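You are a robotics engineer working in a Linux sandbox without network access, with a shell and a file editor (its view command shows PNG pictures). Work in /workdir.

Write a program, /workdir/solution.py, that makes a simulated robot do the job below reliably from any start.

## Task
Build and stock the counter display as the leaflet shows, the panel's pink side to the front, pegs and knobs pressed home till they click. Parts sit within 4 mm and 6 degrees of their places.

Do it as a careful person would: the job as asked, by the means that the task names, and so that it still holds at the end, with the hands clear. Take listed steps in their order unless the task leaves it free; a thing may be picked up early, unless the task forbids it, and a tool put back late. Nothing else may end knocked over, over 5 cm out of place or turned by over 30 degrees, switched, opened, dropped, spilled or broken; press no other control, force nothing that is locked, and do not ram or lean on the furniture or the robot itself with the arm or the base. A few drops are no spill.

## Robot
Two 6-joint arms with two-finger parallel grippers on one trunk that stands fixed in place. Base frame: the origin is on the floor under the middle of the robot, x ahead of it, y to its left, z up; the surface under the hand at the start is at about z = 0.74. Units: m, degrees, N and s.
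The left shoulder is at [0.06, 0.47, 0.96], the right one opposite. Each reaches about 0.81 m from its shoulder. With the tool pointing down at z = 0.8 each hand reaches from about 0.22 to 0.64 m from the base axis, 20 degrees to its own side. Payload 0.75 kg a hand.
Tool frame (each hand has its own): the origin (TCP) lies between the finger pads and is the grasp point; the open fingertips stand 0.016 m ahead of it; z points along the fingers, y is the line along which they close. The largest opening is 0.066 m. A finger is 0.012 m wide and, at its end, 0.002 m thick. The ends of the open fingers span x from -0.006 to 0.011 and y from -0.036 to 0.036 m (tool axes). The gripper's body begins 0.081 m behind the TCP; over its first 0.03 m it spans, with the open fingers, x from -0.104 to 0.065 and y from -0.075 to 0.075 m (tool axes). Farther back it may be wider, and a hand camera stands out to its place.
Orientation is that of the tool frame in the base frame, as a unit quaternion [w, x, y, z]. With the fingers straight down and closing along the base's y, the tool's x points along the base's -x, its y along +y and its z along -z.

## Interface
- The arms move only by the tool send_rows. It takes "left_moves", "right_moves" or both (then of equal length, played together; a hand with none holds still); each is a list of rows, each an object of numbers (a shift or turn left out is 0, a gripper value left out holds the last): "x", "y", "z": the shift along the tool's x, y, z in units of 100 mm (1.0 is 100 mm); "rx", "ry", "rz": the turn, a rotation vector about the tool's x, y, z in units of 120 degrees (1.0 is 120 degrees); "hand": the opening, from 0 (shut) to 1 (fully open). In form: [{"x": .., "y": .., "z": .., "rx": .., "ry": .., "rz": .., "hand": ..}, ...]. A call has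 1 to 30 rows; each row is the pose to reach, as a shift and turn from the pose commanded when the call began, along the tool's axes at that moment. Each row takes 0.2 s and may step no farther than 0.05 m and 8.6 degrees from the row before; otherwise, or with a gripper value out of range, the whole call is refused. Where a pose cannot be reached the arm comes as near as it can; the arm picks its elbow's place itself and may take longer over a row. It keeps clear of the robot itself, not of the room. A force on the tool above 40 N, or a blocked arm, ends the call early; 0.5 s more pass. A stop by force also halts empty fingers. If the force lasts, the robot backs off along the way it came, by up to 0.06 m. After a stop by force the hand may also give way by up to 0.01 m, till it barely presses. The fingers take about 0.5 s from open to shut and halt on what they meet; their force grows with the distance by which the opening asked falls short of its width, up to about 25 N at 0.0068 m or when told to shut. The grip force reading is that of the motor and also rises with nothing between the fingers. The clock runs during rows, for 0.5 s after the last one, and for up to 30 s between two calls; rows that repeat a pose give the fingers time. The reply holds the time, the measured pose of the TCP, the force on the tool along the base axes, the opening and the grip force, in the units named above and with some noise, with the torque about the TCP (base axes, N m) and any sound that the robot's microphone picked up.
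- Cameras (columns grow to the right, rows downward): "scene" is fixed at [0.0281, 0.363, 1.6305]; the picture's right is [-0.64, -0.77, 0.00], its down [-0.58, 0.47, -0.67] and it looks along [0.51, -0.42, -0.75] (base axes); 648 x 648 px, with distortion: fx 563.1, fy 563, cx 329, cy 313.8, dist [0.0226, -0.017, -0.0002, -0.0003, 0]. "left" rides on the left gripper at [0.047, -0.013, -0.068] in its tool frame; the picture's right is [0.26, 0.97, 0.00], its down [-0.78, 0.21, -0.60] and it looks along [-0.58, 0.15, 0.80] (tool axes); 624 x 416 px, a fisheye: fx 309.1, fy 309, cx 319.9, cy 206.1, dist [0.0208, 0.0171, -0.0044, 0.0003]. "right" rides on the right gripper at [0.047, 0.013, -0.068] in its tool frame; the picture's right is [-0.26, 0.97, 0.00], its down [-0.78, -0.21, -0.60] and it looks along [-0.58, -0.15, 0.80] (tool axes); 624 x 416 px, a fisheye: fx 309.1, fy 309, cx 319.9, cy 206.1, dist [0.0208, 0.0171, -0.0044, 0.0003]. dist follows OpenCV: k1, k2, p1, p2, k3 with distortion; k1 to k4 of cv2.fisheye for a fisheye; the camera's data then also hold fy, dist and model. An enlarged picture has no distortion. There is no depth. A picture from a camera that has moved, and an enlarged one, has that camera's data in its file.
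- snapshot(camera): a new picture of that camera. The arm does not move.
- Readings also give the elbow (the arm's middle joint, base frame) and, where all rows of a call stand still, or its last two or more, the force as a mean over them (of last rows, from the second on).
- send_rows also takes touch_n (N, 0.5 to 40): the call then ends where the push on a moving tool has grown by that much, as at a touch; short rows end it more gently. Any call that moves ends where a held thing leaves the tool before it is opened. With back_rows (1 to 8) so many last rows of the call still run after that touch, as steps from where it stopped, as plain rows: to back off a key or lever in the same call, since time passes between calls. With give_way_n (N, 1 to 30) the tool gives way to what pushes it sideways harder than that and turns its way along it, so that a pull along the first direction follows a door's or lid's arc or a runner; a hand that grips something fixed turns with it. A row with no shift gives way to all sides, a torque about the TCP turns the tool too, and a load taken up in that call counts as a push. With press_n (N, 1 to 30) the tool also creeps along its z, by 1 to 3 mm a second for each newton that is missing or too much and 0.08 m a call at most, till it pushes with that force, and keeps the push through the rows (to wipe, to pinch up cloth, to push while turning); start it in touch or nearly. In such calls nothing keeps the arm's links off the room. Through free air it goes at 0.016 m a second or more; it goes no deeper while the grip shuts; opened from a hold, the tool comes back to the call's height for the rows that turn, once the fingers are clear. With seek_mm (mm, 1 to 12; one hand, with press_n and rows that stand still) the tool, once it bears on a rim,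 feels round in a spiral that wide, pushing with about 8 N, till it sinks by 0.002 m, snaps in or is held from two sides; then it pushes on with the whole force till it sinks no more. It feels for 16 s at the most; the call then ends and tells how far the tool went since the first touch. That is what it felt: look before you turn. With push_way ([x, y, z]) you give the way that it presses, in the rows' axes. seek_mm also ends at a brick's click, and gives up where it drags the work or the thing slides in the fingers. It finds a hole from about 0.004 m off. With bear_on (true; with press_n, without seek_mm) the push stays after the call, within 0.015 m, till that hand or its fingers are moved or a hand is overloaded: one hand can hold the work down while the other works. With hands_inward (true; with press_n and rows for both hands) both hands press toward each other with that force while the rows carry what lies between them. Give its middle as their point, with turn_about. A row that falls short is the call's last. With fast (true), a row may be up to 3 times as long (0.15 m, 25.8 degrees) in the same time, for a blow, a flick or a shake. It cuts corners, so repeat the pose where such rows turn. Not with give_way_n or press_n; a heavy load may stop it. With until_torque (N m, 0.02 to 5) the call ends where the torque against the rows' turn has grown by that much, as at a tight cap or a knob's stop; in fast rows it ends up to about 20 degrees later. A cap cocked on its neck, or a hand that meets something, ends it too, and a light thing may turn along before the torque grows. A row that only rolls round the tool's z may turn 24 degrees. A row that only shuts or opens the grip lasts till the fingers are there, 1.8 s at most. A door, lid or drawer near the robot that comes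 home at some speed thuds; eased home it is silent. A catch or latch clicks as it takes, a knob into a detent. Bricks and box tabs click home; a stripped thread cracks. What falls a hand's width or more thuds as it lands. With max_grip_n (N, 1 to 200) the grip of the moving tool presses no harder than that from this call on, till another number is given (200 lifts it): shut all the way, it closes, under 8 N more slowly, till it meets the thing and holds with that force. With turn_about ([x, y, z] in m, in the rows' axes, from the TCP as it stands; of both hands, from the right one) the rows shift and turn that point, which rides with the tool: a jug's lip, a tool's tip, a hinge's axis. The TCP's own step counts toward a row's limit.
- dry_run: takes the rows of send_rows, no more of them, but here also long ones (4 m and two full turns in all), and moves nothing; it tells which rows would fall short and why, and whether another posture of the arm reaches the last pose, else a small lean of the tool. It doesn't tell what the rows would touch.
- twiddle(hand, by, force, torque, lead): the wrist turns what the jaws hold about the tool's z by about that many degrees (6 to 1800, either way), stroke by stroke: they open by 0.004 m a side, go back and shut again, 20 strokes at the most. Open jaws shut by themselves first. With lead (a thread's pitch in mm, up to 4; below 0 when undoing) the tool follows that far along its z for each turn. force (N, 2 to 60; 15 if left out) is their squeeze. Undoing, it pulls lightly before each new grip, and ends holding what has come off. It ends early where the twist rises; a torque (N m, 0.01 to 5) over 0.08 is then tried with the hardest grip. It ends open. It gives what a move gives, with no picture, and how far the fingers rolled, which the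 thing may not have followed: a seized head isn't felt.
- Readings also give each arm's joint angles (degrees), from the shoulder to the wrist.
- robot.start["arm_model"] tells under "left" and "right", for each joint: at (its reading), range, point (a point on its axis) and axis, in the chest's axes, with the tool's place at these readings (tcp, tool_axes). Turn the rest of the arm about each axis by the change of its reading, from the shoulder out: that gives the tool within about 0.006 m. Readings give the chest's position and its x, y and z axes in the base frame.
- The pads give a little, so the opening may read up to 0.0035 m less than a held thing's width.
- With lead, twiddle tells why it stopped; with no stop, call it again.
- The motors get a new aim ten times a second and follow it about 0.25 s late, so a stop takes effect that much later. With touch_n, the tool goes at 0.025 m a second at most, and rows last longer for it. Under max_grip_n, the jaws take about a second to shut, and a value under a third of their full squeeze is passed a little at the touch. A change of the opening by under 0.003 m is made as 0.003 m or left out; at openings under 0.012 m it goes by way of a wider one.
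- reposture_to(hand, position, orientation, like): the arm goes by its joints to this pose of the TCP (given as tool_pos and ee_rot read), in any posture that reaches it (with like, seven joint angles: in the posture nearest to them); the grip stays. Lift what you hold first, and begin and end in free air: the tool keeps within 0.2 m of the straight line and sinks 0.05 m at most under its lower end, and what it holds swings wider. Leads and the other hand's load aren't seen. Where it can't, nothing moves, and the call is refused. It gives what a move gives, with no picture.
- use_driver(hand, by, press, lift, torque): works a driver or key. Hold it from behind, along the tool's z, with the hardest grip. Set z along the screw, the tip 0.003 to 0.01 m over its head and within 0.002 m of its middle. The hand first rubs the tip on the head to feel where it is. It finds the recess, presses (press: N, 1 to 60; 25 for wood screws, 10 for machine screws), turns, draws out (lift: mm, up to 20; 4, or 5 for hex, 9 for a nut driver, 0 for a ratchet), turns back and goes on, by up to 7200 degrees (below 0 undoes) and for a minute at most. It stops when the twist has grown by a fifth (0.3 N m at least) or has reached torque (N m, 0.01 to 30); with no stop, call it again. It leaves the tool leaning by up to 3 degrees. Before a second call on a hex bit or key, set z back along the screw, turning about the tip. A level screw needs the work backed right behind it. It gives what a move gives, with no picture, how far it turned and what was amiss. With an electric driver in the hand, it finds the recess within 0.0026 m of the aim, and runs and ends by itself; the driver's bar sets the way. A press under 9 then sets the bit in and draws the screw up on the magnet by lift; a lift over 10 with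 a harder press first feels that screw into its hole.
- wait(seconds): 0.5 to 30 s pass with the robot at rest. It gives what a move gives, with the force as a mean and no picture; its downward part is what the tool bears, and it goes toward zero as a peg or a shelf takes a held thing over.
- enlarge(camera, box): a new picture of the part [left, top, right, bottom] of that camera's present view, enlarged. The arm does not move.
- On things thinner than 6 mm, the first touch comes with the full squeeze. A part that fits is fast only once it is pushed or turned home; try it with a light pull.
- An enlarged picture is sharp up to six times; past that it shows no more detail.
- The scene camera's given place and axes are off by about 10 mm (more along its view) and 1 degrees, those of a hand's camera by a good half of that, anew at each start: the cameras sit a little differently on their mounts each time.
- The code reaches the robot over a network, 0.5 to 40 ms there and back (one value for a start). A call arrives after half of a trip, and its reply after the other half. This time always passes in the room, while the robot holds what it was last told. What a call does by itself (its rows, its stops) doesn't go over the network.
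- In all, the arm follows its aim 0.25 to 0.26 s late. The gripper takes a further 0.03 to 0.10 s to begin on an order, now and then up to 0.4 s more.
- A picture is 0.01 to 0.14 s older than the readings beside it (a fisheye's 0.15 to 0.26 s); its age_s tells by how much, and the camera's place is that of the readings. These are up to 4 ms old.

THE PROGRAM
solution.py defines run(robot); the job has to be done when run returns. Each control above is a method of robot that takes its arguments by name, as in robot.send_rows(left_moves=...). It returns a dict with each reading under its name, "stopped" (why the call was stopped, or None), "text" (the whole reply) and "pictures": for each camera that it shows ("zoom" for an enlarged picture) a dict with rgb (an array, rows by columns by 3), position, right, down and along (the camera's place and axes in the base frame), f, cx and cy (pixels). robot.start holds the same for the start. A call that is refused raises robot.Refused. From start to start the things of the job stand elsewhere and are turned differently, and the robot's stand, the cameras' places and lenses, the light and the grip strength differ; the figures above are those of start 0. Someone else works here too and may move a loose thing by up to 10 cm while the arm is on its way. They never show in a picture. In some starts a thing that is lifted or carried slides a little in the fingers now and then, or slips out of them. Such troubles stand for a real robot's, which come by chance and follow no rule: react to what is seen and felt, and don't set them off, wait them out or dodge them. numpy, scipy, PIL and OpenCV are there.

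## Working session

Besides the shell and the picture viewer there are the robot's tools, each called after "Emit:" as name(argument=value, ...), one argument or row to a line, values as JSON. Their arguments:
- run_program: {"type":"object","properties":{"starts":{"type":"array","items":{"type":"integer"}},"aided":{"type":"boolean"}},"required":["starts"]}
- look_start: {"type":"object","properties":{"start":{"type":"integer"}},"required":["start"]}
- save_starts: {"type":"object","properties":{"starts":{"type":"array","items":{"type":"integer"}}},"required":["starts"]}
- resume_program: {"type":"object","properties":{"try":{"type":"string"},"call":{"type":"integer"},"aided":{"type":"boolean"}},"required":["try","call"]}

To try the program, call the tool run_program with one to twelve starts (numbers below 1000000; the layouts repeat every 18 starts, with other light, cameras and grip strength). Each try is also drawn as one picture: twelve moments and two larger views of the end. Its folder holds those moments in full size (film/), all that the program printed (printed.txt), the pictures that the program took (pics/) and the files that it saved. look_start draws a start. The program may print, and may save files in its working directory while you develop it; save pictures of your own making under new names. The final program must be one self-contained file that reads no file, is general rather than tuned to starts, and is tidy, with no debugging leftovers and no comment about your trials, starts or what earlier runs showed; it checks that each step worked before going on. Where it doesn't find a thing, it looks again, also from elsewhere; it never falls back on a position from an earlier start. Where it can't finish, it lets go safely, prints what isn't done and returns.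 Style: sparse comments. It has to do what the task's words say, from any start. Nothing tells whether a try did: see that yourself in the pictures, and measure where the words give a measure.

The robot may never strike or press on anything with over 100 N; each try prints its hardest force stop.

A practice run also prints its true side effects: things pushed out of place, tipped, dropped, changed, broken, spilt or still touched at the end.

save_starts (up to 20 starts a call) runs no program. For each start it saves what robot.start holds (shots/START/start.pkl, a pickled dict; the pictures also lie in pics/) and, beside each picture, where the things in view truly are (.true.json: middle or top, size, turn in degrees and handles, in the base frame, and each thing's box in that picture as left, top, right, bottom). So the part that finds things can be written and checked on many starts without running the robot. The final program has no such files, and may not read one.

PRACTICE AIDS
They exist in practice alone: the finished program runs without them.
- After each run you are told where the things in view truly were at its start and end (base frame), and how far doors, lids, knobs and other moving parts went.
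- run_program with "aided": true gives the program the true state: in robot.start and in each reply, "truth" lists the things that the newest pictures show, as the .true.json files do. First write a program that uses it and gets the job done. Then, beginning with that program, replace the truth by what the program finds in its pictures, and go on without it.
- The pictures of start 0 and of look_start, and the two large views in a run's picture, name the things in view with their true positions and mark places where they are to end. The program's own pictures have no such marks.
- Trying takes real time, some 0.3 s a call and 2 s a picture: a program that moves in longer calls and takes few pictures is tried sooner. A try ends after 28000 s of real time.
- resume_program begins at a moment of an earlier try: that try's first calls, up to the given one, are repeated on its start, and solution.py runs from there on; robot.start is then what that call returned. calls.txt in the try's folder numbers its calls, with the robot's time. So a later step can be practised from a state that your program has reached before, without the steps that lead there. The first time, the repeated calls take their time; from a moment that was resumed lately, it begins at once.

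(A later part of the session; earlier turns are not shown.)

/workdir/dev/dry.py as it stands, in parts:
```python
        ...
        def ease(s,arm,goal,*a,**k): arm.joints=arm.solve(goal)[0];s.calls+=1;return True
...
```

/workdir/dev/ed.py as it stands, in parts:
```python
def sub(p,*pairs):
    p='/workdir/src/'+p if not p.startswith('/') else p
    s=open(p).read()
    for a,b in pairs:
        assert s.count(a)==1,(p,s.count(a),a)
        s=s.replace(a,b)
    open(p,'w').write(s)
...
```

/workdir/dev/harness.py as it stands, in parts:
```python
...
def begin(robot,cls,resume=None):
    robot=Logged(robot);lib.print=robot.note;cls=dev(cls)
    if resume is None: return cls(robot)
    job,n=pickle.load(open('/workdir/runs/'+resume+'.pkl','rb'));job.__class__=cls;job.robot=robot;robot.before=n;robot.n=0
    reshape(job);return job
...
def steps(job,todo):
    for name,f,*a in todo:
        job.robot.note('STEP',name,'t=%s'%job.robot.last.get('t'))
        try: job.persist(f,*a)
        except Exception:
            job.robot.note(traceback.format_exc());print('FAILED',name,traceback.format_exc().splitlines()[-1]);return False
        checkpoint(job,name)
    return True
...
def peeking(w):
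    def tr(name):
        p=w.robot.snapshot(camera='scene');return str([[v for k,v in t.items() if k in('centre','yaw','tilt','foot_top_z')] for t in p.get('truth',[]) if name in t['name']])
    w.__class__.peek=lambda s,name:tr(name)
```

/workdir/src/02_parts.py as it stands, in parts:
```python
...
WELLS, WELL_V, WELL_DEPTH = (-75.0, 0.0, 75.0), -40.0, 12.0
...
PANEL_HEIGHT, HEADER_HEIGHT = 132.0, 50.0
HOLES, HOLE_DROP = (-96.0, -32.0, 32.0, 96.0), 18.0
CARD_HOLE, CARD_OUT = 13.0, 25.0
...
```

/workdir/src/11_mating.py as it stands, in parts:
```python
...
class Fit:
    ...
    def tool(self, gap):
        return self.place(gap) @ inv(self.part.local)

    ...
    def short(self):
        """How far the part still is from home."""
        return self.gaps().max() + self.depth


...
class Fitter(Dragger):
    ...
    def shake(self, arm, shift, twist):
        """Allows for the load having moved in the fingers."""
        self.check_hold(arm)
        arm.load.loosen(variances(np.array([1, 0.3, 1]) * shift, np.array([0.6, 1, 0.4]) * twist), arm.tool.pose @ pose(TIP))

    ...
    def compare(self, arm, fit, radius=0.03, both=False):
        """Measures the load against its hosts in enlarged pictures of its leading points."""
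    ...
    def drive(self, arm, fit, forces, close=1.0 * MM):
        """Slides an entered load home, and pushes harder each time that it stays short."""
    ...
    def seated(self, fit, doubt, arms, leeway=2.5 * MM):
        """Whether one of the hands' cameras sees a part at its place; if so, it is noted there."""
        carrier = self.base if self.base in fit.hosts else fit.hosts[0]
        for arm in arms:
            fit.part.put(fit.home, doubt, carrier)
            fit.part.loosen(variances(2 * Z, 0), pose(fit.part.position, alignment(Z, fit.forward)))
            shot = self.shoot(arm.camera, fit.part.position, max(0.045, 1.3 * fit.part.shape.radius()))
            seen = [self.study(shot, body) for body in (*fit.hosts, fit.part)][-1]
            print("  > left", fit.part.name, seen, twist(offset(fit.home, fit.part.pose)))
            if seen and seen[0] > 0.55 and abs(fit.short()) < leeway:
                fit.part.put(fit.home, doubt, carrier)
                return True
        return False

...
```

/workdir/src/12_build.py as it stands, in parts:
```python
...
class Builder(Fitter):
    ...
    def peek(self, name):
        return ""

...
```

```bash
cd /workdir; cat src/12_build.py; cat dev/harness.py dev/lib.py dev/log.py dev/dry.py dev/t6.py dev/d9.py
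```

```text
# ---------------------------------------------------------------- building the display

SLOT_DEPTH, SLOT_SWING = 0.014, 0.8 * DEG / MM
TRIES = 6


def post_grasps():
    """Grasps from either side of a post, and a bonus for low ones across the plain faces."""
    height, tilt = grid(np.arange(-150, -9, 20), np.arange(-70, 71, 10) * DEG).T
    grasps, bonus = [], []
    for closing, along, lead, toll in ((Y, X, 3, 0), (X, Y, 7, 0.3)):
        ways = np.outer(np.sin(tilt), along) - np.outer(np.cos(tilt), Z)
        points = 3.85 * X + np.outer(height, Z) + np.outer(lead * np.sign(tilt), along)
        grasps.append(pinches(points * MM, closing, ways))
        bonus.append(np.tile(-4 * MM * height - toll, 2))
    return np.concatenate(grasps), np.concatenate(bonus)


def sheet_grasps(places, depth):
    """Pinches on a sheet's top edge. Where the sheet is too far away, the fingers lean across it and it swings
    in line with them as it leaves its rack. Gives the grasps before and after that, and their bonus."""
    u, tilt, swing = grid(places, np.arange(-44, 45, 4) * DEG, np.arange(0, 46, 1.5) * DEG).T
    ways = np.outer(np.sin(tilt), X) - np.outer(np.cos(tilt), Z)
    tips = (np.outer(u, X) - depth * Z) * MM
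    held = pinches(tips, Y, ways)
    wedge = 5 * np.cos(swing) + (depth / np.cos(tilt) + 5 * abs(np.tan(tilt))) * np.sin(swing)
    closings = np.outer(np.cos(swing), Y) - np.sin(swing)[:, None] * ways
    taken = pinches(tips + (wedge[:, None] / 2 * closings - 2.5 * Y) * MM, closings,
                    np.cos(swing)[:, None] * ways + np.outer(np.sin(swing), Y))
    return taken, held, np.tile(-15 * swing - tilt ** 2 - 0.02 * abs(u), 2)


def peg_grasps(lean):
    """Fingers across the middle of the rod, where they fit between the rails of its rack."""
    tilt, roll = grid(np.arange(-10, 31, 5) * DEG, np.arange(-16, 17, 8) * DEG).T
    ways = np.outer(np.sin(tilt), Z) - np.outer(np.cos(tilt), Y)
    grasps = pinches((np.outer(3.0 * np.tan(tilt), Z) - (0, 3.0, 23.4)) * MM, X, ways)
    return pose(rotation=spin(2, np.tile(roll, 2))) @ grasps, np.tile(-3 * (tilt - lean) ** 2 - 4 * roll ** 2, 2)


def brace_poses(u):
    """Shut fingertips against the panel's back near a hole, and a bonus for those nearest to it."""
    aside, lean, back, roll = grid((-48, -36, -24, -14, 0, 14, 24), np.arange(30, 81, 10) * DEG,
                                   np.arange(12, 50, 6) * DEG, np.arange(0, 360, 22.5) * DEG).T
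    ways = np.cos(back)[:, None] * (np.outer(np.sin(lean), X) - np.outer(np.cos(lean), Z)) - np.outer(np.sin(back), Y)
    tips = np.outer(u + aside, X) + 2.5 * Y - np.outer(HOLE_DROP + 13 * (aside == 0), Z)
    poses = frame(tips * MM, ways, Y) @ pose(rotation=spin(2, roll)) @ pose(-TIP)
    fingers = np.vstack([FINGER, FINGER * [1, -1, 1, 1]])
    pierced = panel_shape().box((u - 5, u + 5), (0, 5.5), (-HOLE_DROP - 5, 5 - HOLE_DROP))
    sunk = fingers[:, 3] - pierced.distance(apply(poses, fingers[:, :3]))
    at_tip = sunk[:, fingers[:, 2] > 0.01].max(1)
    fair = sunk.max(1) < at_tip + 0.0003
    return shifted(poses, np.outer(at_tip, Y))[fair], -0.012 * abs(aside[fair])


def card_grasps():
    """Pinches on a card's faces, beside its hole."""
    side, tilt = grid((-1, 1), np.arange(-10, 56, 5) * DEG).T
    ways = -np.outer(side * np.sin(tilt), X) - np.outer(np.cos(tilt), Z)
    return pinches((np.outer(side, 16 * X) + 3 * Z) * MM, Y, ways), np.tile(-tilt ** 2, 2)


def from_height(height, toward=np.zeros(3)):
    """Rates the directions to a camera by their rise, and by how they agree with another one."""
    return lambda ways: ways @ toward - 6 * (ways[:, 2] - height) ** 2


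class Builder(Fitter):
    """The steps of the leaflet."""

    def stand_post(self, post, side):
        seat = pose((side * (SOCKET_U + TENON_X), SOCKET_V, POST_HEIGHT), spin(2, np.pi * (side > 0)))
        fit = Fit(post, [self.base], seat, -Z, TENON_LENGTH, 3.5, (TENON_X, 0, -POST_HEIGHT - TENON_LENGTH))
        arm = self.fetch(fit, *post_grasps(), 0.038, 0.023, 0.07, 0.054, level(2, 4, 0.5, 0.5))
        self.present(arm, fit, 0.05, from_height(0.5))
        self.enter(arm, fit, 0.8 * MM, True)
        self.drive(arm, fit, (1, 4, 8))
        self.leave(arm, fit, variances(0.2, 0.15))

    def draw_out(self, arm, foot, most):
        """Pulls a sheet up and along its slot. As the slot lets it lean further, the wrist draws its top back, so
        that it is nearly in line with the fingers when it comes free. The outstretched elbow stays as it is."""
        start, name = arm.tool.pose, arm.load.name
        swings = pose(TIP) @ pose(rotation=spin(0, np.arange(-30, 30, 0.1) * DEG)) @ pose(-TIP)
        along = -0.9 * (start[:3, 2] @ foot[:3, 0]) * foot[:3, 0]
        upright, height, lean = start, 0.0, 0.0
        for _ in range(30):
            rise = (apply(arm.tool.pose, TIP) - apply(upright, TIP))[2]
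            if rise > 2.3 * SLOT_DEPTH:
                return
            height = min(height + (0.002 if rise < 1.3 * SLOT_DEPTH else 0.006), rise + 0.028)
            lean = np.clip(SLOT_SWING * (rise - 0.004), lean, most)
            upright = foot @ turn(lean * X) @ inv(foot) @ start
            q = arm.solve(shifted(upright @ swings, rise * Z + (rise + 0.002) * along))[0]
            q = q[abs(q[:, 2] - arm.joints[2]).argmin()]
            way = np.sign(q - arm.joints) * (abs(q - arm.joints) > HARDLY)
            q[2], way[1:3] = arm.joints[2], (-1, -0.55)
            pull = 1.0 + 450 * (height - rise)
            self.send(arm, [arm.rest(q) + way * arm.play(q) + arm.give(q, pull * Z)])
            print("  > pull", round(pull, 1), round(lean / DEG, 1), fmt((apply(arm.tool.pose, TIP) - apply(start, TIP)) / MM), arm.width, fmt(arm.force, 0), self.peek(name))
            self.check_hold(arm)
        self.line(arm, start, 0.006)
        self.release(arm)
        raise Trouble(f"the {name} did not come up")

    def peek(self, name):
        return ""

    def take_sheet(self, sheet, height, fit):
        """Tips a sheet towards the robot if it leans away, pinches it and draws it out of its rack."""
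        taken, held, bonus = sheet_grasps((-20, -10, 0, 10, 20), 11.5)
        top, opening = pose(height * MM * Z), 0.05
        rest, most = (3 * DEG, 11 * DEG) if sheet is self.panel else (1 * DEG, 0)
        for _ in range(3):
            foot = standing(*apply(sheet.pose, -top[:3, 3]), bearing(sheet.pose[:3, 0]))
            lean = min(offset(foot, sheet.pose)[3] + 0.008 / top[2, 3], rest)
            near, goal = (foot @ turn(angle * X) @ top for angle in (lean, rest))
            arm, grasp, k = self.choose_with_room(sheet, inv(sheet.pose) @ near @ taken, bonus, opening,
                                                  0.03 * Z - 0.2 * top[2, 3] * foot[:3, 1], *fit.span(0.04), held)
            self.approach(arm, sheet, grasp, opening, level(2, 0.5, 0.3, 0.5), None, 1.3 * MM)
            self.clasp(arm, sheet, grasp, 0.005, 0.025)
            if norm((goal - near)[:3, 3]) < 0.004:
                break
            self.line(arm, shifted(arm.tool.pose, (goal - near)[:3, 3]), 0.006)
            self.release(arm)
            sheet.put(goal, variances(np.array([2, 1, 1]), np.array([3, 0.2, 0.5])), about=foot)
            if not self.sight(arm.camera, sheet):
                raise Lost(sheet)
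        else:
            raise Trouble(f"the {sheet.name} leans away")
        self.draw_out(arm, foot, most)
        self.lift(arm, 0.025)
        sheet.local = inv(held[k])
        self.shake(arm, 2, 3)
        self.report(fit, "taken")
        return arm

    def slide_sheet(self, sheet, bottom, height):
        seat = pose((0, 0, bottom + height - POST_HEIGHT))
        fit = Grooves(sheet, [*self.posts, self.base], seat, -Z, POST_HEIGHT - bottom, 4.5,
                      (-136, 0, -height), (136, 0, -height), spare=0.012)
        arm = self.holder(sheet) or self.take_sheet(sheet, height, fit)
        fit.spare *= 2.5
        self.present(arm, fit, 0.026, from_height(0.35, -self.base.pose[:3, 1]), 0.2, 0.3)
        self.enter(arm, fit, 1.0 * MM, False)
        self.drive(arm, fit, (1, 3, 6), 2 * MM)
        self.leave(arm, fit, variances(0.4, 0.2), 0.02)

    def right_panel(self):
        """Notes that the panel, left alone, stands upright again."""
        foot = self.base.pose @ pose(SOCKET_V * MM * Y)
        self.panel.put(foot @ pose(PANEL_HEIGHT * MM * Z), variances(np.array([1, 0.4, 0.2]), np.array([0.5, 0.1, 0.2])),
                       self.base, foot)

    def best_brace(self, arm, poses, bonus):
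        """Of the poses behind the panel, the one that suits an arm best, and its score."""
        tools = self.panel.pose @ poses
        hover = shifted(backed(tools, STAND_OFF), 0.008 * self.panel.pose[:3, 1])
        palms = self.panel.shape.distance(apply(poses, arm.palm[:, :3])) - arm.palm[:, 3]
        score = self.fitness(arm, np.stack([hover, tools], 1), 0, [self.panel, self.other(arm).load],
                             np.where(palms.min(1) > 0.012, bonus, -np.inf), 300, False)
        return poses[score.argmax()], score.max()

    def brace(self, arm, poses, bonus):
        """Sets the shut fingertips against the back of the panel."""
        grasp, score = self.best_brace(arm, poses, bonus)
        if np.isinf(score):
            raise Trouble("no way to hold against the peg")
        print("GRASP brace", fmt(apply(grasp, TIP) / MM), fmt(grasp[:3, 2], 2), round(score, 2))
        self.travel(arm, backed(self.panel.pose @ shifted(grasp, 0.008 * Y), STAND_OFF), hand=0)
        for distance in (STAND_OFF, 0.018):
            self.line(arm, backed(self.panel.pose @ shifted(grasp, 0.008 * Y), distance))
            self.sight(arm.camera, self.panel)
        self.line(arm, self.panel.pose @ shifted(grasp, 0.006 * Y), 0.008)
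        self.ease(arm, self.panel.pose @ shifted(grasp, 0.003 * Y))
        self.ease(arm, self.panel.pose @ grasp, 0.002, -2 * self.panel.pose[:3, 1], 0)
        print("  > braced", twist(offset(self.panel.pose @ grasp @ pose(TIP), arm.tool.pose @ pose(TIP))), fmt(arm.joints / DEG, 0))

    def plant_peg(self, peg, u):
        fit = Fit(peg, [self.panel], frame((u, -2.5, -HOLE_DROP), Y, Z), Y, STUB, -2.5, (0, 0, STUB),
                  rolls=range(-60, 61, 15), sway=0.004, capture=0.0012)
        grasps = peg_grasps((22 if u == HOLES[-1] else 10) * DEG)
        arm = self.fetch(fit, *grasps, 0.024, 0.010, 0.03, 0.02, variances(np.array([1.5, 0.7, 2.5]), np.array([0.7, 2, 0])), 0.04,
                         np.outer((1.2, -1.2, 2.4, -2.4), MM * Z))
        other, braces, now, scores = self.other(arm), brace_poses(u), arm.joints, []
        for arm.joints in arm.solve(fit.span(0)[0] @ inv(peg.local))[0]:
            scores.append(self.best_brace(other, *braces)[1])
        arm.joints = now
        self.present(arm, fit, 0.02, from_height(0.25, self.base.pose[:3, :3] @ (-2, -2, 0)), bonus=np.array(scores))
        self.enter(arm, fit, 0.6 * MM, True)
        self.brace(other, *braces)
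        clicked = self.press(arm, fit, 24, other)
        self.line(other, backed(shifted(other.tool.pose, 0.008 * fit.forward), STAND_OFF))
        self.right_panel()
        if not clicked:
            raise Trouble("the peg does not click")
        self.leave(arm, fit, variances(0.2, 0.5), eyes=[arm, other])

    def hang_card(self, card, peg, u):
        seat = pose((u, -2.5 - CARD_OUT, -HOLE_DROP))
        fit = Fit(card, [self.panel, peg], seat, Y, 53 - CARD_OUT, 9, (0, 0, 0))
        arm = self.fetch(fit, *card_grasps(), 0.017, 0.002, 0.035, 0.02, level(1.5, 2, 2, 0.5), 0.05)
        self.present(arm, fit, 0.02, from_height(0.25, self.base.pose[:3, :3] @ (-1.5, -2.5, 0)))
        self.enter(arm, fit, 0.9 * MM, False)
        fit.seat[2, 3] -= 2.5 * MM
        self.drive(arm, fit, (0, 0, 1), 2.5 * MM)
        self.leave(arm, fit, variances(1, 3), 0.012)

    def place_tub(self, tub, u):
        fit = Fit(tub, [self.base], pose((u, WELL_V, TUB_HEIGHT - WELL_DEPTH)), -Z, WELL_DEPTH, 4, (0, 0, -TUB_HEIGHT),
                  rolls=range(0, 360, 20))
        arm = self.holder(tub) or self.take_round(tub, *fit.span(0.03))
        self.present(arm, fit, 0.02, from_height(0.5, -self.base.pose[:3, 1]), 0.14, 0.28)
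        self.enter(arm, fit, 0.9 * MM, False)
        self.drive(arm, fit, (1, 3), 1.5 * MM)
        self.leave(arm, fit, variances(0.7, 0.5))

    def recover(self, trouble):
        for arm in self.arms:
            if arm.load:
                self.check_hold(arm)
            if arm.load and arm.way_out is not None:
                self.line(arm, arm.way_out, 0.006)
            arm.way_out = None
        if isinstance(trouble, Lost):
            self.search(trouble.body)
        elif not self.base_placed(1.3):
            for arm in self.arms:
                self.park(arm)
            self.bring_base()

    def persist(self, step, *parts):
        """Does a step, and sets things right and tries again where it goes wrong."""
        trouble = None
        for _ in range(TRIES):
            try:
                if trouble:
                    self.recover(trouble)
                return step(*parts)
            except Trouble as new:
                trouble = new
                print(trouble)
        raise trouble
from lib import *
import lib,os,traceback
from log import Logged
def fmt(v,k=1): return '['+' '.join('%.*f'%(k,x) for x in np.ravel(v))+']'
def twist(t): return fmt(t[:3]/MM)+fmt(t[3:]/DEG)
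lib.fmt=fmt;lib.twist=twist
def dev(cls):
    class Dev(cls):
        quiet=False
        def identify(s,*a,**k):
            s.quiet=True
            try: return cls.identify(s,*a,**k)
            finally: s.quiet=False
        def send(s,arm,commands,hand=None,**o):
            import inspect
            q0,c0=arm.joints,arm.refine(arm.joints,arm.command);r=cls.send(s,arm,commands,hand,**o)
            with open('moves.pkl','ab') as f: pickle.dump((s.robot.n+s.robot.before,arm.side,[x.function for x in inspect.stack(0)[1:4]],q0,c0,np.array(commands),arm.joints,arm.weight(arm.joints),r,arm.load and arm.load.name,arm.drift,arm.stick),f)
            return r
        def study(s,shot,body,least=.5):
            if s.quiet: return cls.study(s,shot,body,least)
            before=inv(shot.camera.pose)@body.pose;got=[];old=lib.match
            def spy(*a):
                r=old(*a);got.append(r);return r
            lib.match=spy
            try: r=cls.study(s,shot,body,least)
            finally: lib.match=old
            n=s.robot.n+s.robot.before;os.makedirs('ov',exist_ok=True)
            if not hasattr(shot,'im'): shot.im=(np.clip(shot.view.rgb,0,1)[...,::-1]**.8*255).astype(np.uint8).copy();shot.name='ov/%04d_%03d_%s.jpg'%(n,len(os.listdir('ov')),shot.camera.name[0])
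            if got and got[0]:
                sg=got[0][5];k=shot.view.focal[0]/sg.view.focal[0]
                for u,g in zip((sg.pixels+.5)*k-.5,sg.good):
                    cv2.circle(shot.im,(int(round(u[0])),int(round(u[1]))),1,(0,255,0) if g>.4 else (0,0,255),-1)
                s.robot.note('   see',shot.name[3:-4],body.name,'%.2f %d'%r,twist(got[0][4]))
            else: s.robot.note('   see',shot.name[3:-4],body.name,'out of sight')
            cv2.imwrite(shot.name,shot.im,[cv2.IMWRITE_JPEG_QUALITY,92]);return r
    return Dev
def checkpoint(job,name):
    r=job.robot;job.robot=None;c=job.__class__;job.__class__=Finder
    for k,v in job.lenses.items():
        v.rgb=v.hsv=v.likeness=v.colour=None
    with open(name+'.pkl','wb') as f: pickle.dump((job,r.n+r.before),f)
    job.robot=r;job.__class__=c;print('CHECKPOINT',name,r.n+r.before);r.note('CHECKPOINT',name,r.n+r.before)
def reshape(job):
    fresh={'base':base_shape,'panel':panel_shape,'header':header_shape,'post':post_shape,'peg':peg_shape,'knob':knob_shape}
    for b in job.things:
        kind=b.name.split()[-1]
        b.shape=fresh[kind]() if kind in fresh else (card_shape if kind=='card' else tub_shape)(b.name.split()[0]);b.beads=b.shape.beads()
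    for a in job.arms:
        a.palm=palm_beads(a.sign)
        for k,v in (('stick',np.zeros(6)),('way_out',None),('opening',.04),('held_width',a.width)):
            if not hasattr(a,k): setattr(a,k,v)
    for b in job.fixtures: b.shape.shiny=False
    for b,n in zip(job.fixtures,('sheet rack','post rack','card rack','peg rack','knob rack')):
        if b.name=='rack': b.name=n
        if b.name=='peg rack': b.shape=rack_shape(84,13,12)
    if job.panel.parent is None and job.panel.position[0]>.7 and abs(job.panel.pose[0,2]+.03)>.03:
        h=job.header.pose;job.panel.put(standing(*apply(h,(0,.053,0))[:2],h[2,3]-.05,bearing(h[:3,0]))@turn(2*DEG*X)@pose(.132*Z),level(1,.3,.5,.5),job.header);job.panel.attach(None)
    if hasattr(job,'prepare'): job.prepare()
def begin(robot,cls,resume=None):
    robot=Logged(robot);lib.print=robot.note;cls=dev(cls)
    if resume is None: return cls(robot)
    job,n=pickle.load(open('/workdir/runs/'+resume+'.pkl','rb'));job.__class__=cls;job.robot=robot;robot.before=n;robot.n=0
    reshape(job);return job
def where(job,bodies=None):
    print(' '.join('%s%s'%(b.name[:5],np.round(b.position,3).tolist()) for b in bodies or job.things).replace(', ',','))
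def gather(job,arm,target,dirs,radii,bodies,out,near=.11,far=.2):
    for d in dirs:
        d=unit(d)
        try: job.travel(arm,job.vantage(arm,[target],lambda ways:8*ways@d,near,far,skip=bodies),hand=OPENING)
        except Trouble as e: print(e);continue
        for r in radii:
            p=job.picture(arm.camera,None if r is None else target,r)
            out.append((p,job.gains[arm.side],[inv(arm.camera.pose)@b.pose for b in bodies],arm.camera.pose))
    return out

def which(robot,names):
    """the checkpoint whose joints are those of this start"""
    def far(n):
        job=pickle.load(open('/workdir/runs/'+n+'.pkl','rb'))[0]
        return sum(abs(np.delete(robot.start[a.side+'_joint angles'],2)*DEG*a.mirror-a.joints).sum() for a in job.arms)
    return min(names,key=far)
def steps(job,todo):
    for name,f,*a in todo:
        job.robot.note('STEP',name,'t=%s'%job.robot.last.get('t'))
        try: job.persist(f,*a)
        except Exception:
            job.robot.note(traceback.format_exc());print('FAILED',name,traceback.format_exc().splitlines()[-1]);return False
        checkpoint(job,name)
    return True
lib.TRIES=2
def peeking(w):
    def tr(name):
        p=w.robot.snapshot(camera='scene');return str([[v for k,v in t.items() if k in('centre','yaw','tilt','foot_top_z')] for t in p.get('truth',[]) if name in t['name']])
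    w.__class__.peek=lambda s,name:tr(name)
import glob,pickle,sys,time,json
sys.path.insert(0,'/workdir')
for _f in sorted(glob.glob('/workdir/src/*.py')): exec(compile(open(_f).read(),_f,'exec'))
np.set_printoptions(precision=4,suppress=True,linewidth=170)
from mont import mont
def campose(p):
    u,_,v=np.linalg.svd(np.column_stack([p['right'],p['down'],p['along']]));return pose(p['position'],u@v)
def overlay(view,sights,sc=1):
    im=cv2.resize((np.clip(view.rgb,0,1)[...,::-1]*255).astype(np.uint8),None,fx=sc,fy=sc,interpolation=cv2.INTER_CUBIC)
    for s in sights:
        g=getattr(s,'good',np.ones(len(s.pixels)))
        for u,k in zip(s.pixels,g):
            x,y=np.round((u+.5)*sc-.5).astype(int)
            if 0<=x<im.shape[1]-1 and 0<=y<im.shape[0]-1: im[y:y+1+(sc>1),x:x+1+(sc>1)]=(0,255,0) if k>.4 else (0,0,255)
    return im
def refine(builder,p0,sd,groups,iters=8,reach=(6,4,3,3,2,2,2,2),verbose=True):
    """groups: dict(place,spread,shots=[(view,pre,arg,hidden)]); builder(p,arg)->list of (shape,local pose)"""
    names=list(p0);p=np.array([p0[k] for k in names],float);pi=p.copy();n=len(p);sd=np.array([sd.get(k,sd['*']) for k in names])
    for g in groups: g.setdefault('tw',np.zeros(6))
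    for it in range(iters):
        rc=reach[min(it,len(reach)-1)];cache={}
        def built(arg):
            if arg not in cache: cache[arg]=[builder(dict(zip(names,p+(1e-3*np.eye(n)[k] if k>=0 else 0))),arg) for k in range(-1,n)]
            return cache[arg]
        N=n+6*len(groups);H=np.zeros((N,N));b=np.zeros(N);H[:n,:n]=np.diag(1/sd**2);b[:n]=(pi-p)/sd**2;rs=[]
        for gi,g in enumerate(groups):
            sl=np.r_[np.arange(n),n+6*gi+np.arange(6)];Pi=np.linalg.inv(g['spread']);H[np.ix_(sl[n:],sl[n:])]+=Pi;b[sl[n:]]-=Pi@g['tw'];g['sights']=[];g['res']=[]
            for view,pre,arg,hidden in g['shots']:
                B=built(arg);ss=[]
                for j,(sh,loc) in enumerate(B[0]):
                    place=pre@g['place']@nudge(g['tw'])@loc
                    def hid(pts):
                        h=hidden(pts)
                        for k,(s2,l2) in enumerate(B[0]):
                            if k!=j:
                                I=inv(pre@g['place']@nudge(g['tw'])@l2)
                                for so in s2.solids: h|=so.blocks(apply(I,pts),I[:3,3])
                        return h
                    s=Sight(view,sh,place,hid)
                    if len(s.pixels)<8: continue
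                    f,c=s.measure(rc);eye=inv(place)[:3,3];base=s.marks[:,0];Jp=np.zeros((len(f),n))
                    for k in range(n):
                        s2,l2=B[k+1][j];m=s2.outline(eye)[0]
                        if len(m)!=len(sh.outline(eye)[0]): continue
                        d=(apply(inv(loc)@l2,m[s.index,0])-base)/1e-3
                        if abs(d).max()>.02: continue
                        Jp[:,k]=(s.across[:,:3]*d).sum(1)
                    A=np.column_stack([Jp,s.across@adjoint(inv(loc))])
                    _,gr,cn=np.unique(s.groups,return_inverse=True,return_counts=True)
                    w=c/(1+(f/(rc*.4))**2)**1.5/(.35**2*(1+cn[gr]/4))
                    H[np.ix_(sl,sl)]+=A.T@(A*w[:,None]);b[sl]+=A.T@(w*f);s.good=np.minimum(2*c,1)*(abs(f)<1);ss.append(s);rs.append(f[c>.4]);g['res'].append(f[c>.4])
                g['sights'].append(ss)
        d=np.linalg.solve(H,b);p+=d[:n]
        for gi,g in enumerate(groups): g['tw']=g['tw']+d[n+6*gi:n+6*gi+6];g['H']=H[n+6*gi:n+6*gi+6,n+6*gi:n+6*gi+6]
        r=np.concatenate(rs)
        if verbose: print(it,'med|r| %.3f in1 %.2f'%(np.median(abs(r)),(abs(r)<1).mean()),len(r))
    C=np.linalg.inv(H)
    print(' '.join('%s=%.2f(%.2f)'%(k,v,np.sqrt(C[i,i])) for i,(k,v) in enumerate(zip(names,p))))
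    return dict(zip(names,p))
nothing=lambda pts:np.zeros(len(pts),bool)
def qpose(r,side): q=r[side+'_ee_rot'];return pose(r[side+'_tool_pos'],Rotation.from_quat([q[1],q[2],q[3],q[0]]).as_matrix())
def gain_of(ps):
    c=[]
    for p in ps:
        v=View(p);g=np.stack(np.meshgrid(np.arange(.3,.7,.01),np.arange(-.5,.4,.01),[.74]),-1).reshape(-1,3)
        u=v.project(apply(inv(campose(p)),g));u=u[v.shows(u)].astype(int);k=v.rgb[u[:,1],u[:,0]];k=k[(k[:,1]>k[:,0]*1.05)&(k[:,1]>.2)];c.append(k/k[:,1:2])
    return TABLE_COLOUR/np.median(np.concatenate(c),0)
def rectify(view,place,us,vs,sc,step=10,gam=1,lab=1):
    """place: plane frame in camera; picture of the plane (u right, v up), mm"""
    U,V=np.meshgrid(np.arange(us[0],us[1],1/sc),np.arange(vs[1],vs[0],-1/sc))
    px=view.project(apply(place,np.stack([U,V,0*U],-1)*MM)).astype(np.float32)
    im=(255*np.clip(cv2.remap(view.rgb,px[...,0],px[...,1],cv2.INTER_CUBIC),0,1)[...,::-1]**gam).astype(np.uint8).copy();g=im.copy()
    for u in range(-(-us[0]//step)*step,us[1],step):
        x=int((u-us[0])*sc);cv2.line(g,(x,0),(x,9999),(255,255,0) if u else (0,0,255),1)
        if u%(step*lab)==0: cv2.putText(im,str(u),(x+1,10),0,.35,(0,255,255));cv2.putText(g,str(u),(x+1,10),0,.35,(0,255,255))
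    for v in range(-(-vs[0]//step)*step,vs[1],step):
        y=int((vs[1]-v)*sc);cv2.line(g,(0,y),(9999,y),(255,255,0) if v else (0,0,255),1)
        if v%(step*lab)==0: cv2.putText(im,str(v),(1,y-1),0,.35,(0,255,255));cv2.putText(g,str(v),(1,y-1),0,.35,(0,255,255))
    return cv2.addWeighted(im,.7,g,.3,0)
import time,pickle
class Logged:
    """dev wrapper: writes every reply's unusual lines to log.txt"""
    def __init__(s,robot,name='log.txt'):
        s.r=robot;s.start=robot.start;s.Refused=robot.Refused;s.f=open(name,'w');s.n=0;s.before=0;s.last=robot.start
    def note(s,*a): print(*a,file=s.f,flush=True)
    def __getattr__(s,k):
        fn=getattr(s.r,k)
        def call(**kw):
            try: r=fn(**kw)
            except s.Refused as e:
                s.note('   REFUSED',k,e);raise
            s.n+=1
            if 'left_tool_pos' in r: s.last=r
            usual=('t:','left_','right_','chest ','left joints allow','right joints allow')
            odd=[l for l in r.get('text','').splitlines() if l.strip() and not l.startswith(usual)] if k not in('snapshot','enlarge') else []
            d={a:(len(b) if a.endswith('moves') else b) for a,b in kw.items() if a not in('position','orientation','like')}
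            side=[x for x in('left','right') if x+'_moves' in kw or kw.get('hand')==x]
            rd=' '.join(f"{r[x+'_tool_pos']} F{r.get(x+'_mean force',r[x+'_wrist_force'])} w{r[x+'_grip_width']} g{r[x+'_grasp_force']}" for x in side if x+'_tool_pos' in r)
            s.note(f'#{s.n+s.before}',k,d,rd,*odd)
            return r
        return call
from d9 import *
from harness import fmt,twist,reshape,where
import traceback,lib
def dry(cls):
    class Dry(cls):
        rows=0;calls=0;pics=0;worst=9
        def send(s,arm,commands,hand=None,**o):
            s.calls+=1;s.rows+=len(commands)
            if hand is not None: arm.width=hand if hand>0 else getattr(s,'_thick',.01)
            return True
        def follow(s,arm,path,*a,**k):
            cls.follow(s,arm,path,*a,**k);arm.drift*=0;arm.joints=np.array(path[-1]);arm.command=arm.flange(arm.rest(arm.joints));return True
        def ease(s,arm,goal,*a,**k): arm.joints=arm.solve(goal)[0];s.calls+=1;return True
        def press(s,*a): return True
        def resume(s,arm): arm.calls=0
        def settle(s,arm,goal,*a,**k): arm.joints=arm.solve(goal)[0];return True
        def shoot(s,camera,target=None,radius=None): s.pics+=1;return Shot(None,camera,s.arms)
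        def study(s,shot,body,least=.5): return .9,100
        def clasp(s,arm,body,grasp,thickness,*a,**k): s._thick=thickness;return cls.clasp(s,arm,body,grasp,thickness,*a,**k)
    return Dry
def dry_world(k,cls):
    w=world(k,dry(cls));reshape(w);lib.print=lambda *a,**k:None
    for a in w.arms: a.joints=a.solve(aim((0.27,0.45*a.sign,1.07),0,5*DEG))[0]
    return w
def cp(name,cls):
    job,n=pickle.load(open('/workdir/runs/'+name+'.pkl','rb'));job.__class__=dry(cls);reshape(job)
    lib.print=lambda *a,**k:print(*a) if str(a[0]).startswith(('GRASP','no ','the ')) else None
    return job
from dry import *
for n in ("051_start7/panel",):
    w=cp(n,Builder);w.draw_out=lambda *a:None
    def go(f,*a):
        t0=time.time()
        try: f(*a);print('ok',round(time.time()-t0,1),[np.round(a.joints/DEG).tolist() for a in w.arms])
        except Trouble as e: print('TROUBLE',e)
    for p,u in zip(w.pegs,HOLES): go(w.plant_peg,p,u)
    for c,p,u in zip(w.cards,w.pegs,HOLES): go(w.hang_card,c,p,u)
    go(w.slide_sheet,w.header,132,50)
    for t,u in zip(w.tubs,WELLS): go(w.place_tub,t,u)
from d8 import *
def synth(k,cls):
    """world 16 (for 16) or 1 with the loose things put where layout k has them"""
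    w=world(16 if k==16 else 1,cls);T=truth(k)
    for t in T:
        if t['name']=='display base': w.base.local=standing(*t['centre'][:2],.774,t['yaw']*DEG)
    for b in w.tubs:
        for t in T:
            if 'tub' in t['name'] and b.name.split()[0] in t['name']: b.local=pose(np.add(t['centre'],[0,0,.021]))
    ks=[t for t in T if 'knob' in t['name']]
    for b,t in zip(w.knobs,ks): b.local=pose(t['centre'])
    w.fixtures[-1].local=w.fixtures[-1].local.copy();w.fixtures[-1].local[0,3]=.78
    return w
if __name__=='__main__':
  ims=[]
  for k in range(18):
    w=synth(k,Dragger);im,P=plan_view(w,330);T=truth(k)
    st=w.base_way(.4)
    print(k,np.round(w.base_state()/[1,1,DEG],2),[(t['centre'][:2],t['tilt']) for t in T if 'knob' in t['name']],st and [(a.side[0],np.round(apply(g,TIP)[:2]*1e3).tolist(),round(np.arccos(-g[2,2])/DEG),len(way)-1) for a,g,wd,way in st])
    for i,(a,g,wd,way) in enumerate(st or []):
        col=[(255,0,0),(0,160,0),(0,0,255),(200,200,0)][i%4]
        for s in way[1::2]: cv2.polylines(im,[P(apply(base_pose(s),np.array([[-165,-75,0],[165,-75,0],[165,75,0],[-165,75,0]])*MM))],True,col,1)
        cv2.polylines(im,[P((base_pose(way)@g)[:,:3,3])],False,col,3)
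    ims.append(im)
  mont(ims,'/workdir/v/a.png',4,1)
```

```bash
cd /workdir; cat dev/ed.py; cat > /tmp/e.py <<'E'
from ed import *
sub('02_parts.py',("(-96.0, -32.0, 32.0, 96.0)","(-93.0, -31.0, 31.0, 93.0)"))
sub('12_build.py',("""        fit.seat[2, 3] -= 2.5 * MM
        self.drive(arm, fit, (0, 0, 1), 2.5 * MM)
""","""        fit.seat[2, 3] -= 2.5 * MM
        for _ in range(5):
            self.ease(arm, fit.tool(-fit.depth))
            self.shake(arm, 0.4, 0.7)
            self.compare(arm, fit, 0.05)
            if abs(fit.short()) < 1.2 * MM:
                break
"""))
sub('11_mating.py',("if seen and seen[0] > 0.55 and abs","if seen and seen[0] > 0.55 and seen[1] > 25 and abs"))
E
./py /tmp/e.py; cat > solution.py <<'E'
import sys; sys.path.insert(0,'/workdir/dev')
from harness import *
def run(robot):
    w=begin(robot,Builder,'063_start7/card3');peeking(w)
    print(w.peek('header'),w.peek('tub'))
    lib.TRIES=1;steps(w,[('header',w.slide_sheet,w.header,132,50)])
    steps(w,[('tub%d'%k,w.place_tub,w.tubs[k],WELLS[k]) for k in range(3)])
    print(w.peek('tub'))
E
cat l; cat lg; cat shots/7/pics/*scene.true.json | head -c 3000
```

```text
def sub(p,*pairs):
    p='/workdir/src/'+p if not p.startswith('/') else p
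    s=open(p).read()
    for a,b in pairs:
        assert s.count(a)==1,(p,s.count(a),a)
        s=s.replace(a,b)
    open(p,'w').write(s)
def swap(p,start,end,new):
    p='/workdir/src/'+p;s=open(p).read()
    a=s.index(start);b=s.index(end,a+1) if end else len(s)
    open(p,'w').write(s[:a]+new+s[b:])
#!/bin/bash
cd /workdir; ./lg $1 | grep -v "^  File\|^    [a-z~^]\|^  *[~^]\|see \|^#.*[0-9]$" | cut -c1-${2:-200}
#!/bin/bash
# lg run [from] [n]
cat /workdir/runs/$1*/log.txt | sed 's/send_rows //; s/_moves//; s/stops so far: [0-9]*, the hardest at [0-9]* N//; s/(the readings are from after the stop); the commanded pose is now the measured one//; s/np.float32//g' | grep -v "snapshot\|enlarge" | cut -c1-230
{"time_s": 0.0, "things": [{"name": "display base", "centre": [0.593, -0.125, 0.757], "size": [0.33, 0.15, 0.034], "yaw": -93.0, "tilt": 0, "foot_top_z": [0.74, 0.774], "box": [248, 267, 403, 403]}, {"name": "grooved post", "centre": [0.555, 0.28, 0.854], "size": [0.024, 0.022, 0.221], "yaw": -180.0, "tilt": 0, "foot_top_z": [0.744, 0.965], "box": [184, 408, 212, 474]}, {"name": "grooved post", "centre": [0.555, 0.21, 0.854], "size": [0.024, 0.022, 0.221], "yaw": -180.0, "tilt": 0, "foot_top_z": [0.744, 0.965], "box": [213, 383, 238, 450]}, {"name": "pink peg panel", "centre": [0.746, 0.2, 0.81], "size": [0.273, 0.132, 0.005], "yaw": -90.0, "tilt": 92, "foot_top_z": [0.744, 0.876], "box": [105, 313, 216, 431]}, {"name": "header sign", "centre": [0.695, 0.2, 0.769], "size": [0.273, 0.005, 0.05], "yaw": -90.0, "tilt": 0, "foot_top_z": [0.744, 0.794], "box": [129, 349, 233, 447]}, {"name": "red hair tie card", "centre": [0.625, -0.442, 0.784], "size": [0.056, 0.01, 0.082], "yaw": -90.0, "tilt": 0, "foot_top_z": [0.743, 0.825], "box": [399, 217, 417, 250]}, {"name": "yellow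 hair tie card", "centre": [0.565, -0.358, 0.784], "size": [0.056, 0.01, 0.082], "yaw": -90.0, "tilt": 0, "foot_top_z": [0.743, 0.825], "box": [396, 251, 415, 284]}, {"name": "blue hair tie card", "centre": [0.625, -0.358, 0.784], "size": [0.056, 0.01, 0.082], "yaw": -90.0, "tilt": 0, "foot_top_z": [0.743, 0.825], "box": [375, 238, 394, 271]}, {"name": "purple hair tie card", "centre": [0.565, -0.442, 0.784], "size": [0.056, 0.01, 0.082], "yaw": -90.0, "tilt": 0, "foot_top_z": [0.743, 0.825], "box": [419, 230, 437, 263]}, {"name": "black elastics tub", "centre": [0.414, -0.186, 0.761], "size": [0.042, 0.042, 0.042], "yaw": -135.0, "tilt": 0, "foot_top_z": [0.74, 0.782]}, {"name": "orange elastics tub", "centre": [0.426, -0.077, 0.761], "size": [0.042, 0.042, 0.042], "yaw": 47.0, "tilt": 0, "foot_top_z": [0.74, 0.782], "box": [364, 378, 377, 402]}, {"name": "green elastics tub", "centre": [0.57, 0.105, 0.761], "size": [0.042, 0.042, 0.042], "yaw": 68.0, "tilt": 0, "foot_top_z": [0.74, 0.782], "box": [251, 392, 273, 419]}, {"name": "pink post knob", "centre": [0.457, 0.251, 0.76], "size": [0.028, 0.028, 0.025], "yaw": -91.0, "tilt": 0, "foot_top_z": [0.748, 0.773], "box": [244, 482, 259, 498]}, {"name": "pink post knob", "centre": [0.457, 0.197, 0.76], "size": [0.028, 0.028, 0.025], "yaw": -93.0, "tilt": 0, "foot_top_z": [0.748, 0.773], "box": [264, 463, 278, 479]}, {"name": "display peg", "centre": [0.466, -0.331, 0.761], "size": [0.019, 0.019, 0.06], "yaw": -90.0, "tilt": 90, "foot_top_z": [0.751, 0.771], "box": [422, 296, 445, 314]}, {"name": "display peg", "centre": [0.466, -0.377, 0.761], "size": [0.019, 0.019, 0.06], "yaw": -90.0, "tilt": 90, "foot_top_z": [0.751, 0.771], "box": [434, 285, 457, 302]}]}
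```

Emit:
resume_program(
  try="063_start7",
  call=629,
  aided=true,
)

```text
start 7: the program ran to its end; ended at 1149 s after 157 calls; force stops 0; side effects: none; picture: runs/064_start7/film.png
truly, at the start (base frame, m): display base middle [0.593, -0.125, 0.757], turned -93.0 degrees; grooved post middle [0.555, 0.28, 0.854], turned -180.0 degrees; grooved post middle [0.555, 0.21, 0.854], turned -180.0 degrees; pink peg panel middle [0.746, 0.2, 0.81], turned -90.0 degrees; header sign middle [0.695, 0.2, 0.769], turned -90.0 degrees; red hair tie card middle [0.625, -0.442, 0.784], turned -90.0 degrees; yellow hair tie card middle [0.565, -0.358, 0.784], turned -90.0 degrees; blue hair tie card middle [0.625, -0.358, 0.784], turned -90.0 degrees; purple hair tie card middle [0.565, -0.442, 0.784], turned -90.0 degrees; black elastics tub middle [0.414, -0.186, 0.761], turned -135.0 degrees; orange elastics tub middle [0.426, -0.077, 0.761], turned 47.0 degrees; green elastics tub middle [0.57, 0.105, 0.761], turned 68.0 degrees; pink post knob middle [0.457, 0.251, 0.76], turned -91.0 degrees; pink post knob middle [0.457, 0.197, 0.76], turned -93.0 degrees; display peg middle [0.466, -0.331, 0.761], turned -90.0 degrees; display peg middle [0.466, -0.377, 0.761], turned -90.0 degrees
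truly, at the end (base frame, m): display base middle [0.359, -0.014, 0.757], turned -88.0 degrees; grooved post middle [0.402, 0.13, 0.858], turned -88.0 degrees; grooved post middle [0.411, -0.154, 0.859], turned 92.0 degrees; pink peg panel middle [0.406, -0.011, 0.84], turned -88.0 degrees; header sign middle [0.406, -0.011, 0.931], turned -88.0 degrees; red hair tie card middle [0.375, 0.082, 0.857], turned -87.0 degrees; yellow hair tie card middle [0.38, 0.019, 0.857], turned -86.0 degrees; blue hair tie card middle [0.38, -0.043, 0.857], turned -87.0 degrees; purple hair tie card middle [0.385, -0.105, 0.857], turned -87.0 degrees; black elastics tub middle [0.315, 0.061, 0.783], turned -104.0 degrees; orange elastics tub middle [0.319, -0.016, 0.783], turned -162.0 degrees; green elastics tub middle [0.322, -0.092, 0.783], turned 59.0 degrees; pink post knob middle [0.457, 0.251, 0.76], turned -91.0 degrees; pink post knob middle [0.457, 0.197, 0.76], turned -93.0 degrees; display peg middle [0.384, -0.105, 0.887], turned -87.0 degrees; display peg middle [0.382, -0.043, 0.887], turned -88.0 degrees
[[[0.695, 0.2, 0.769], -90.0, 0, [0.744, 0.794]]] [[[0.382, -0.342, 0.761], -165.0, 0, [0.74, 0.782]], [[0.26, -0.266, 0.761], 16.0, 0, [0.74, 0.782]], [[0.377, 0.237, 0.761], 98.0, 0, [0.74, 0.782]]]
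CHECKPOINT header 700
CHECKPOINT tub0 729
CHECKPOINT tub1 757
CHECKPOINT tub2 785
[[[0.315, 0.061, 0.783], -104.0, 0, [0.762, 0.804]], [[0.319, -0.016, 0.783], -162.0, 0, [0.762, 0.804]], [[0.322, -0.092, 0.783], 59.0, 0, [0.762, 0.804]]]
```

```bash
cd /workdir; ./l 064 170 | grep -v "pull\|eased" | head -70; ./l 064 170 | grep pull | cut -c1-150
```

```text
STEP header t=926.2
GRASP header left [-11.0 2.9 -10.2] z [0.61 0.30 -0.73] x [-0.77 -0.00 -0.64] -6.07
  > at header [0.3 0.8 -0.2][-0.2 0.1 0.1] [12 66 40 46 52 -90]
  > taken header aside [288.3 220.1 -0.7 326.1 224.0 -0.7] gaps [-153.8 -145.9] sd [6.22 4.13 8.18] tilt [14.0 -0.7 8.2]
  > regarded header aside [1.4 -1.6 0.0 5.2 -1.5 0.0] gaps [23.1 22.6] sd [1.16 0.77 0.70] tilt [0.6 0.1 0.8]
  > seen header aside [-1.1 0.5 0.0 -0.8 0.5 0.0] gaps [6.5 4.2] sd [0.60 0.51 0.37] tilt [-0.0 0.5 0.1]
  > pecked header aside [0.7 -1.5 0.0 -0.0 -1.5 0.0] gaps [-4.3 -3.3] sd [0.66 0.57 0.47] tilt [0.3 -0.2 -0.1]
  > regarded header aside [1.4 -0.9 -0.0 3.7 -0.4 0.0] gaps [0.5 -14.5] sd [0.89 0.75 0.66] tilt [-0.4 3.2 0.5]
  > seen header aside [1.4 -0.9 -0.0 3.7 -0.4 0.0] gaps [0.5 -14.5] sd [0.89 0.75 0.66] tilt [-0.4 3.2 0.5]
  > seen header aside [1.8 0.7 -0.0 -0.9 0.7 0.0] gaps [9.5 7.5] sd [0.90 0.53 0.44] tilt [0.7 0.4 -0.6]
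  > pecked header aside [0.6 -0.2 -0.0 0.3 -0.2 -0.0] gaps [-6.0 -6.0] sd [0.91 0.58 0.51] tilt [0.1 -0.0 -0.0]
  > seen header aside [-0.6 0.6 0.0 1.0 0.7 -0.0] gaps [-4.9 -7.2] sd [0.60 0.46 0.35] tilt [0.2 0.5 0.3]
  > pushed header aside [0.2 -1.4 0.0 0.8 -1.4 0.0] gaps [-52.8 -51.9] sd [0.75 0.61 0.55] tilt [-0.1 -0.2 0.1]
  > seen header aside [0.0 -1.1 0.0 0.2 -1.1 0.0] gaps [-53.7 -54.0] sd [1.02 0.92 0.52] tilt [0.0 0.1 0.0]
  > left header ((0.98966736), (276.1172)) [0.0 0.2 -1.3][0.1 -0.0 0.1]
CHECKPOINT header 700
STEP tub0 t=999.7
GRASP black tub right [0.0 -0.0 -18.0] z [0.34 -0.04 -0.94] x [0.93 -0.10 0.34] 0.38
  > at black tub [0.2 0.3 -0.1][0.0 0.1 0.0] [-33 20 129 40 31 75]
  > regarded black tub aside [0.5 -0.3 0.0] gaps [20.9] sd [0.82 1.02 0.55] tilt [-2.3 -4.0 -1.1]
  > regarded black tub aside [1.7 -3.2 0.0] gaps [6.0] sd [0.81 0.99 0.57] tilt [-0.4 0.7 0.2]
  > seen black tub aside [1.7 -3.2 0.0] gaps [6.0] sd [0.81 0.99 0.57] tilt [-0.4 0.7 0.2]
  > pecked black tub aside [0.0 -0.7 0.0] gaps [-5.7] sd [0.83 1.00 0.59] tilt [-0.2 0.1 0.2]
  > seen black tub aside [-0.4 -1.0 0.0] gaps [-5.7] sd [1.04 1.06 0.91] tilt [-0.2 0.1 0.3]
  > pushed black tub aside [-0.0 -0.1 0.0] gaps [-11.0] sd [1.05 1.06 0.91] tilt [-0.1 0.0 -0.3]
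  > seen black tub aside [-0.0 -0.2 0.0] gaps [-11.1] sd [1.25 1.13 1.15] tilt [-0.1 0.0 -0.3]
  > left black tub ((0.8015753), (168.33081)) [-1.0 -0.4 -0.7][0.4 -0.1 0.0]
CHECKPOINT tub0 729
STEP tub1 t=1049.1
GRASP orange tub right [-0.0 0.1 -18.0] z [-0.25 -0.22 -0.94] x [-0.70 -0.63 0.34] 0.26
  > at orange tub [0.6 0.3 -0.6][0.1 0.0 -0.1] [-38 24 119 -11 55 -19]
  > regarded orange tub aside [1.9 -0.8 0.0] gaps [21.8] sd [0.86 0.94 0.49] tilt [-0.2 0.7 0.1]
  > seen orange tub aside [0.9 -0.4 0.0] gaps [6.4] sd [0.57 0.82 0.41] tilt [-0.2 0.0 -0.3]
  > pecked orange tub aside [-0.6 -1.1 0.0] gaps [-7.1] sd [0.61 0.84 0.46] tilt [0.1 -0.0 -0.0]
  > seen orange tub aside [-0.9 -1.3 0.0] gaps [-6.9] sd [0.55 0.77 0.40] tilt [0.6 -0.5 -0.1]
  > pushed orange tub aside [-0.2 -0.8 0.0] gaps [-11.2] sd [0.58 0.78 0.43] tilt [0.0 0.2 -0.1]
  > seen orange tub aside [-0.4 -0.9 0.0] gaps [-11.6] sd [0.58 0.77 0.42] tilt [0.1 -0.0 -0.4]
  > left orange tub ((0.8114154), (169.58582)) [-0.4 1.1 0.3][-0.3 -0.3 -0.0]
CHECKPOINT tub1 757
STEP tub2 t=1097.1
GRASP green tub left [-0.0 -0.2 -18.0] z [0.47 -0.16 -0.87] x [-0.82 0.26 -0.50] -0.15
  > at green tub [0.7 -0.5 -0.1][0.4 -0.1 0.3] [48 24 125 -60 30 119]
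  > regarded green tub aside [-0.2 -0.1 -0.0] gaps [23.9] sd [0.65 0.83 0.50] tilt [-0.1 -0.3 -0.2]
  > seen green tub aside [-0.7 -0.3 0.0] gaps [5.2] sd [0.47 0.72 0.43] tilt [0.1 -0.0 0.3]
  > pecked green tub aside [0.7 -0.5 0.0] gaps [-5.5] sd [0.52 0.74 0.47] tilt [-0.1 0.2 -0.2]
  > seen green tub aside [0.4 -0.6 0.0] gaps [-5.6] sd [0.49 0.71 0.43] tilt [-0.4 0.3 -0.2]
  > pushed green tub aside [1.0 -1.0 0.0] gaps [-11.7] sd [0.51 0.72 0.45] tilt [-0.4 -0.0 -0.0]
  > seen green tub aside [0.7 -1.1 0.0] gaps [-12.1] sd [0.48 0.71 0.45] tilt [-0.5 0.2 -0.0]
  > left green tub ((0.8333333), (175.0)) [1.3 -0.0 -0.6][-0.3 0.1 0.0]
CHECKPOINT tub2 785
  > pull 1.9 0.0 [-1.5 -0.1 0.2] 0.007 [11 -2 -7] [[[0.695, 0.199, 0.769], -90.0, 3, [0.744, 0.794]]]
  > pull 2.7 0.0 [-2.0 -0.4 0.3] 0.007 [4 1 -7] [[[0.694, 0.199, 0.769], -90.0, 3, [0.744, 0.794]]]
  > pull 3.6 0.0 [-2.2 -0.9 0.7] 0.007 [17 -3 -9] [[[0.694, 0.198, 0.77], -90.0, 3, [0.744, 0.795]]]
  > pull 4.3 0.0 [-2.2 -1.2 1.0] 0.007 [5 -2 -10] [[[0.694, 0.198, 0.77], -90.0, 3, [0.745, 0.795]]]
  > pull 5.1 0.0 [-2.2 -1.3 1.3] 0.0066 [-3 1 -8] [[[0.694, 0.198, 0.77], -90.0, 4, [0.745, 0.796]]]
  > pull 5.8 0.0 [-2.2 -1.6 1.7] 0.0066 [-1 0 -10] [[[0.694, 0.198, 0.771], -90.0, 3, [0.745, 0.796]]]
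  > pull 6.5 0.0 [-2.2 -1.8 2.8] 0.0066 [-17 3 -11] [[[0.694, 0.197, 0.772], -90.0, 3, [0.746, 0.797]]]
  > pull 6.9 0.0 [-2.0 -2.1 4.3] 0.007 [-15 3 -10] [[[0.694, 0.197, 0.773], -90.0, 3, [0.746, 0.8]]]
  > pull 7.2 0.0 [-2.1 -3.1 7.6] 0.0066 [-15 2 -11] [[[0.694, 0.197, 0.776], -90.0, 4, [0.746, 0.806]]]
  > pull 6.6 0.0 [-3.2 -3.0 11.0] 0.0062 [4 -3 -11] [[[0.694, 0.197, 0.779], -90.0, 5, [0.749, 0.809]]]
  > pull 5.9 0.0 [-3.7 -2.5 12.7] 0.0062 [-6 -1 -10] [[[0.694, 0.197, 0.781], -90.0, 5, [0.751, 0.811]]]
  > pull 6.1 0.0 [-3.7 -2.0 14.1] 0.0062 [33 -9 -12] [[[0.694, 0.198, 0.782], -90.0, 6, [0.752, 0.812]]]
  > pull 6.4 0.0 [-2.9 -0.9 20.6] 0.0062 [-11 0 -9] [[[0.694, 0.199, 0.789], -90.0, 5, [0.759, 0.818]]]
  > pull 6.1 0.0 [5.0 10.4 36.6] 0.0039 [-6 0 -6] [[[0.709, 0.209, 0.806], -79.0, 15, [0.776, 0.835]]]
```

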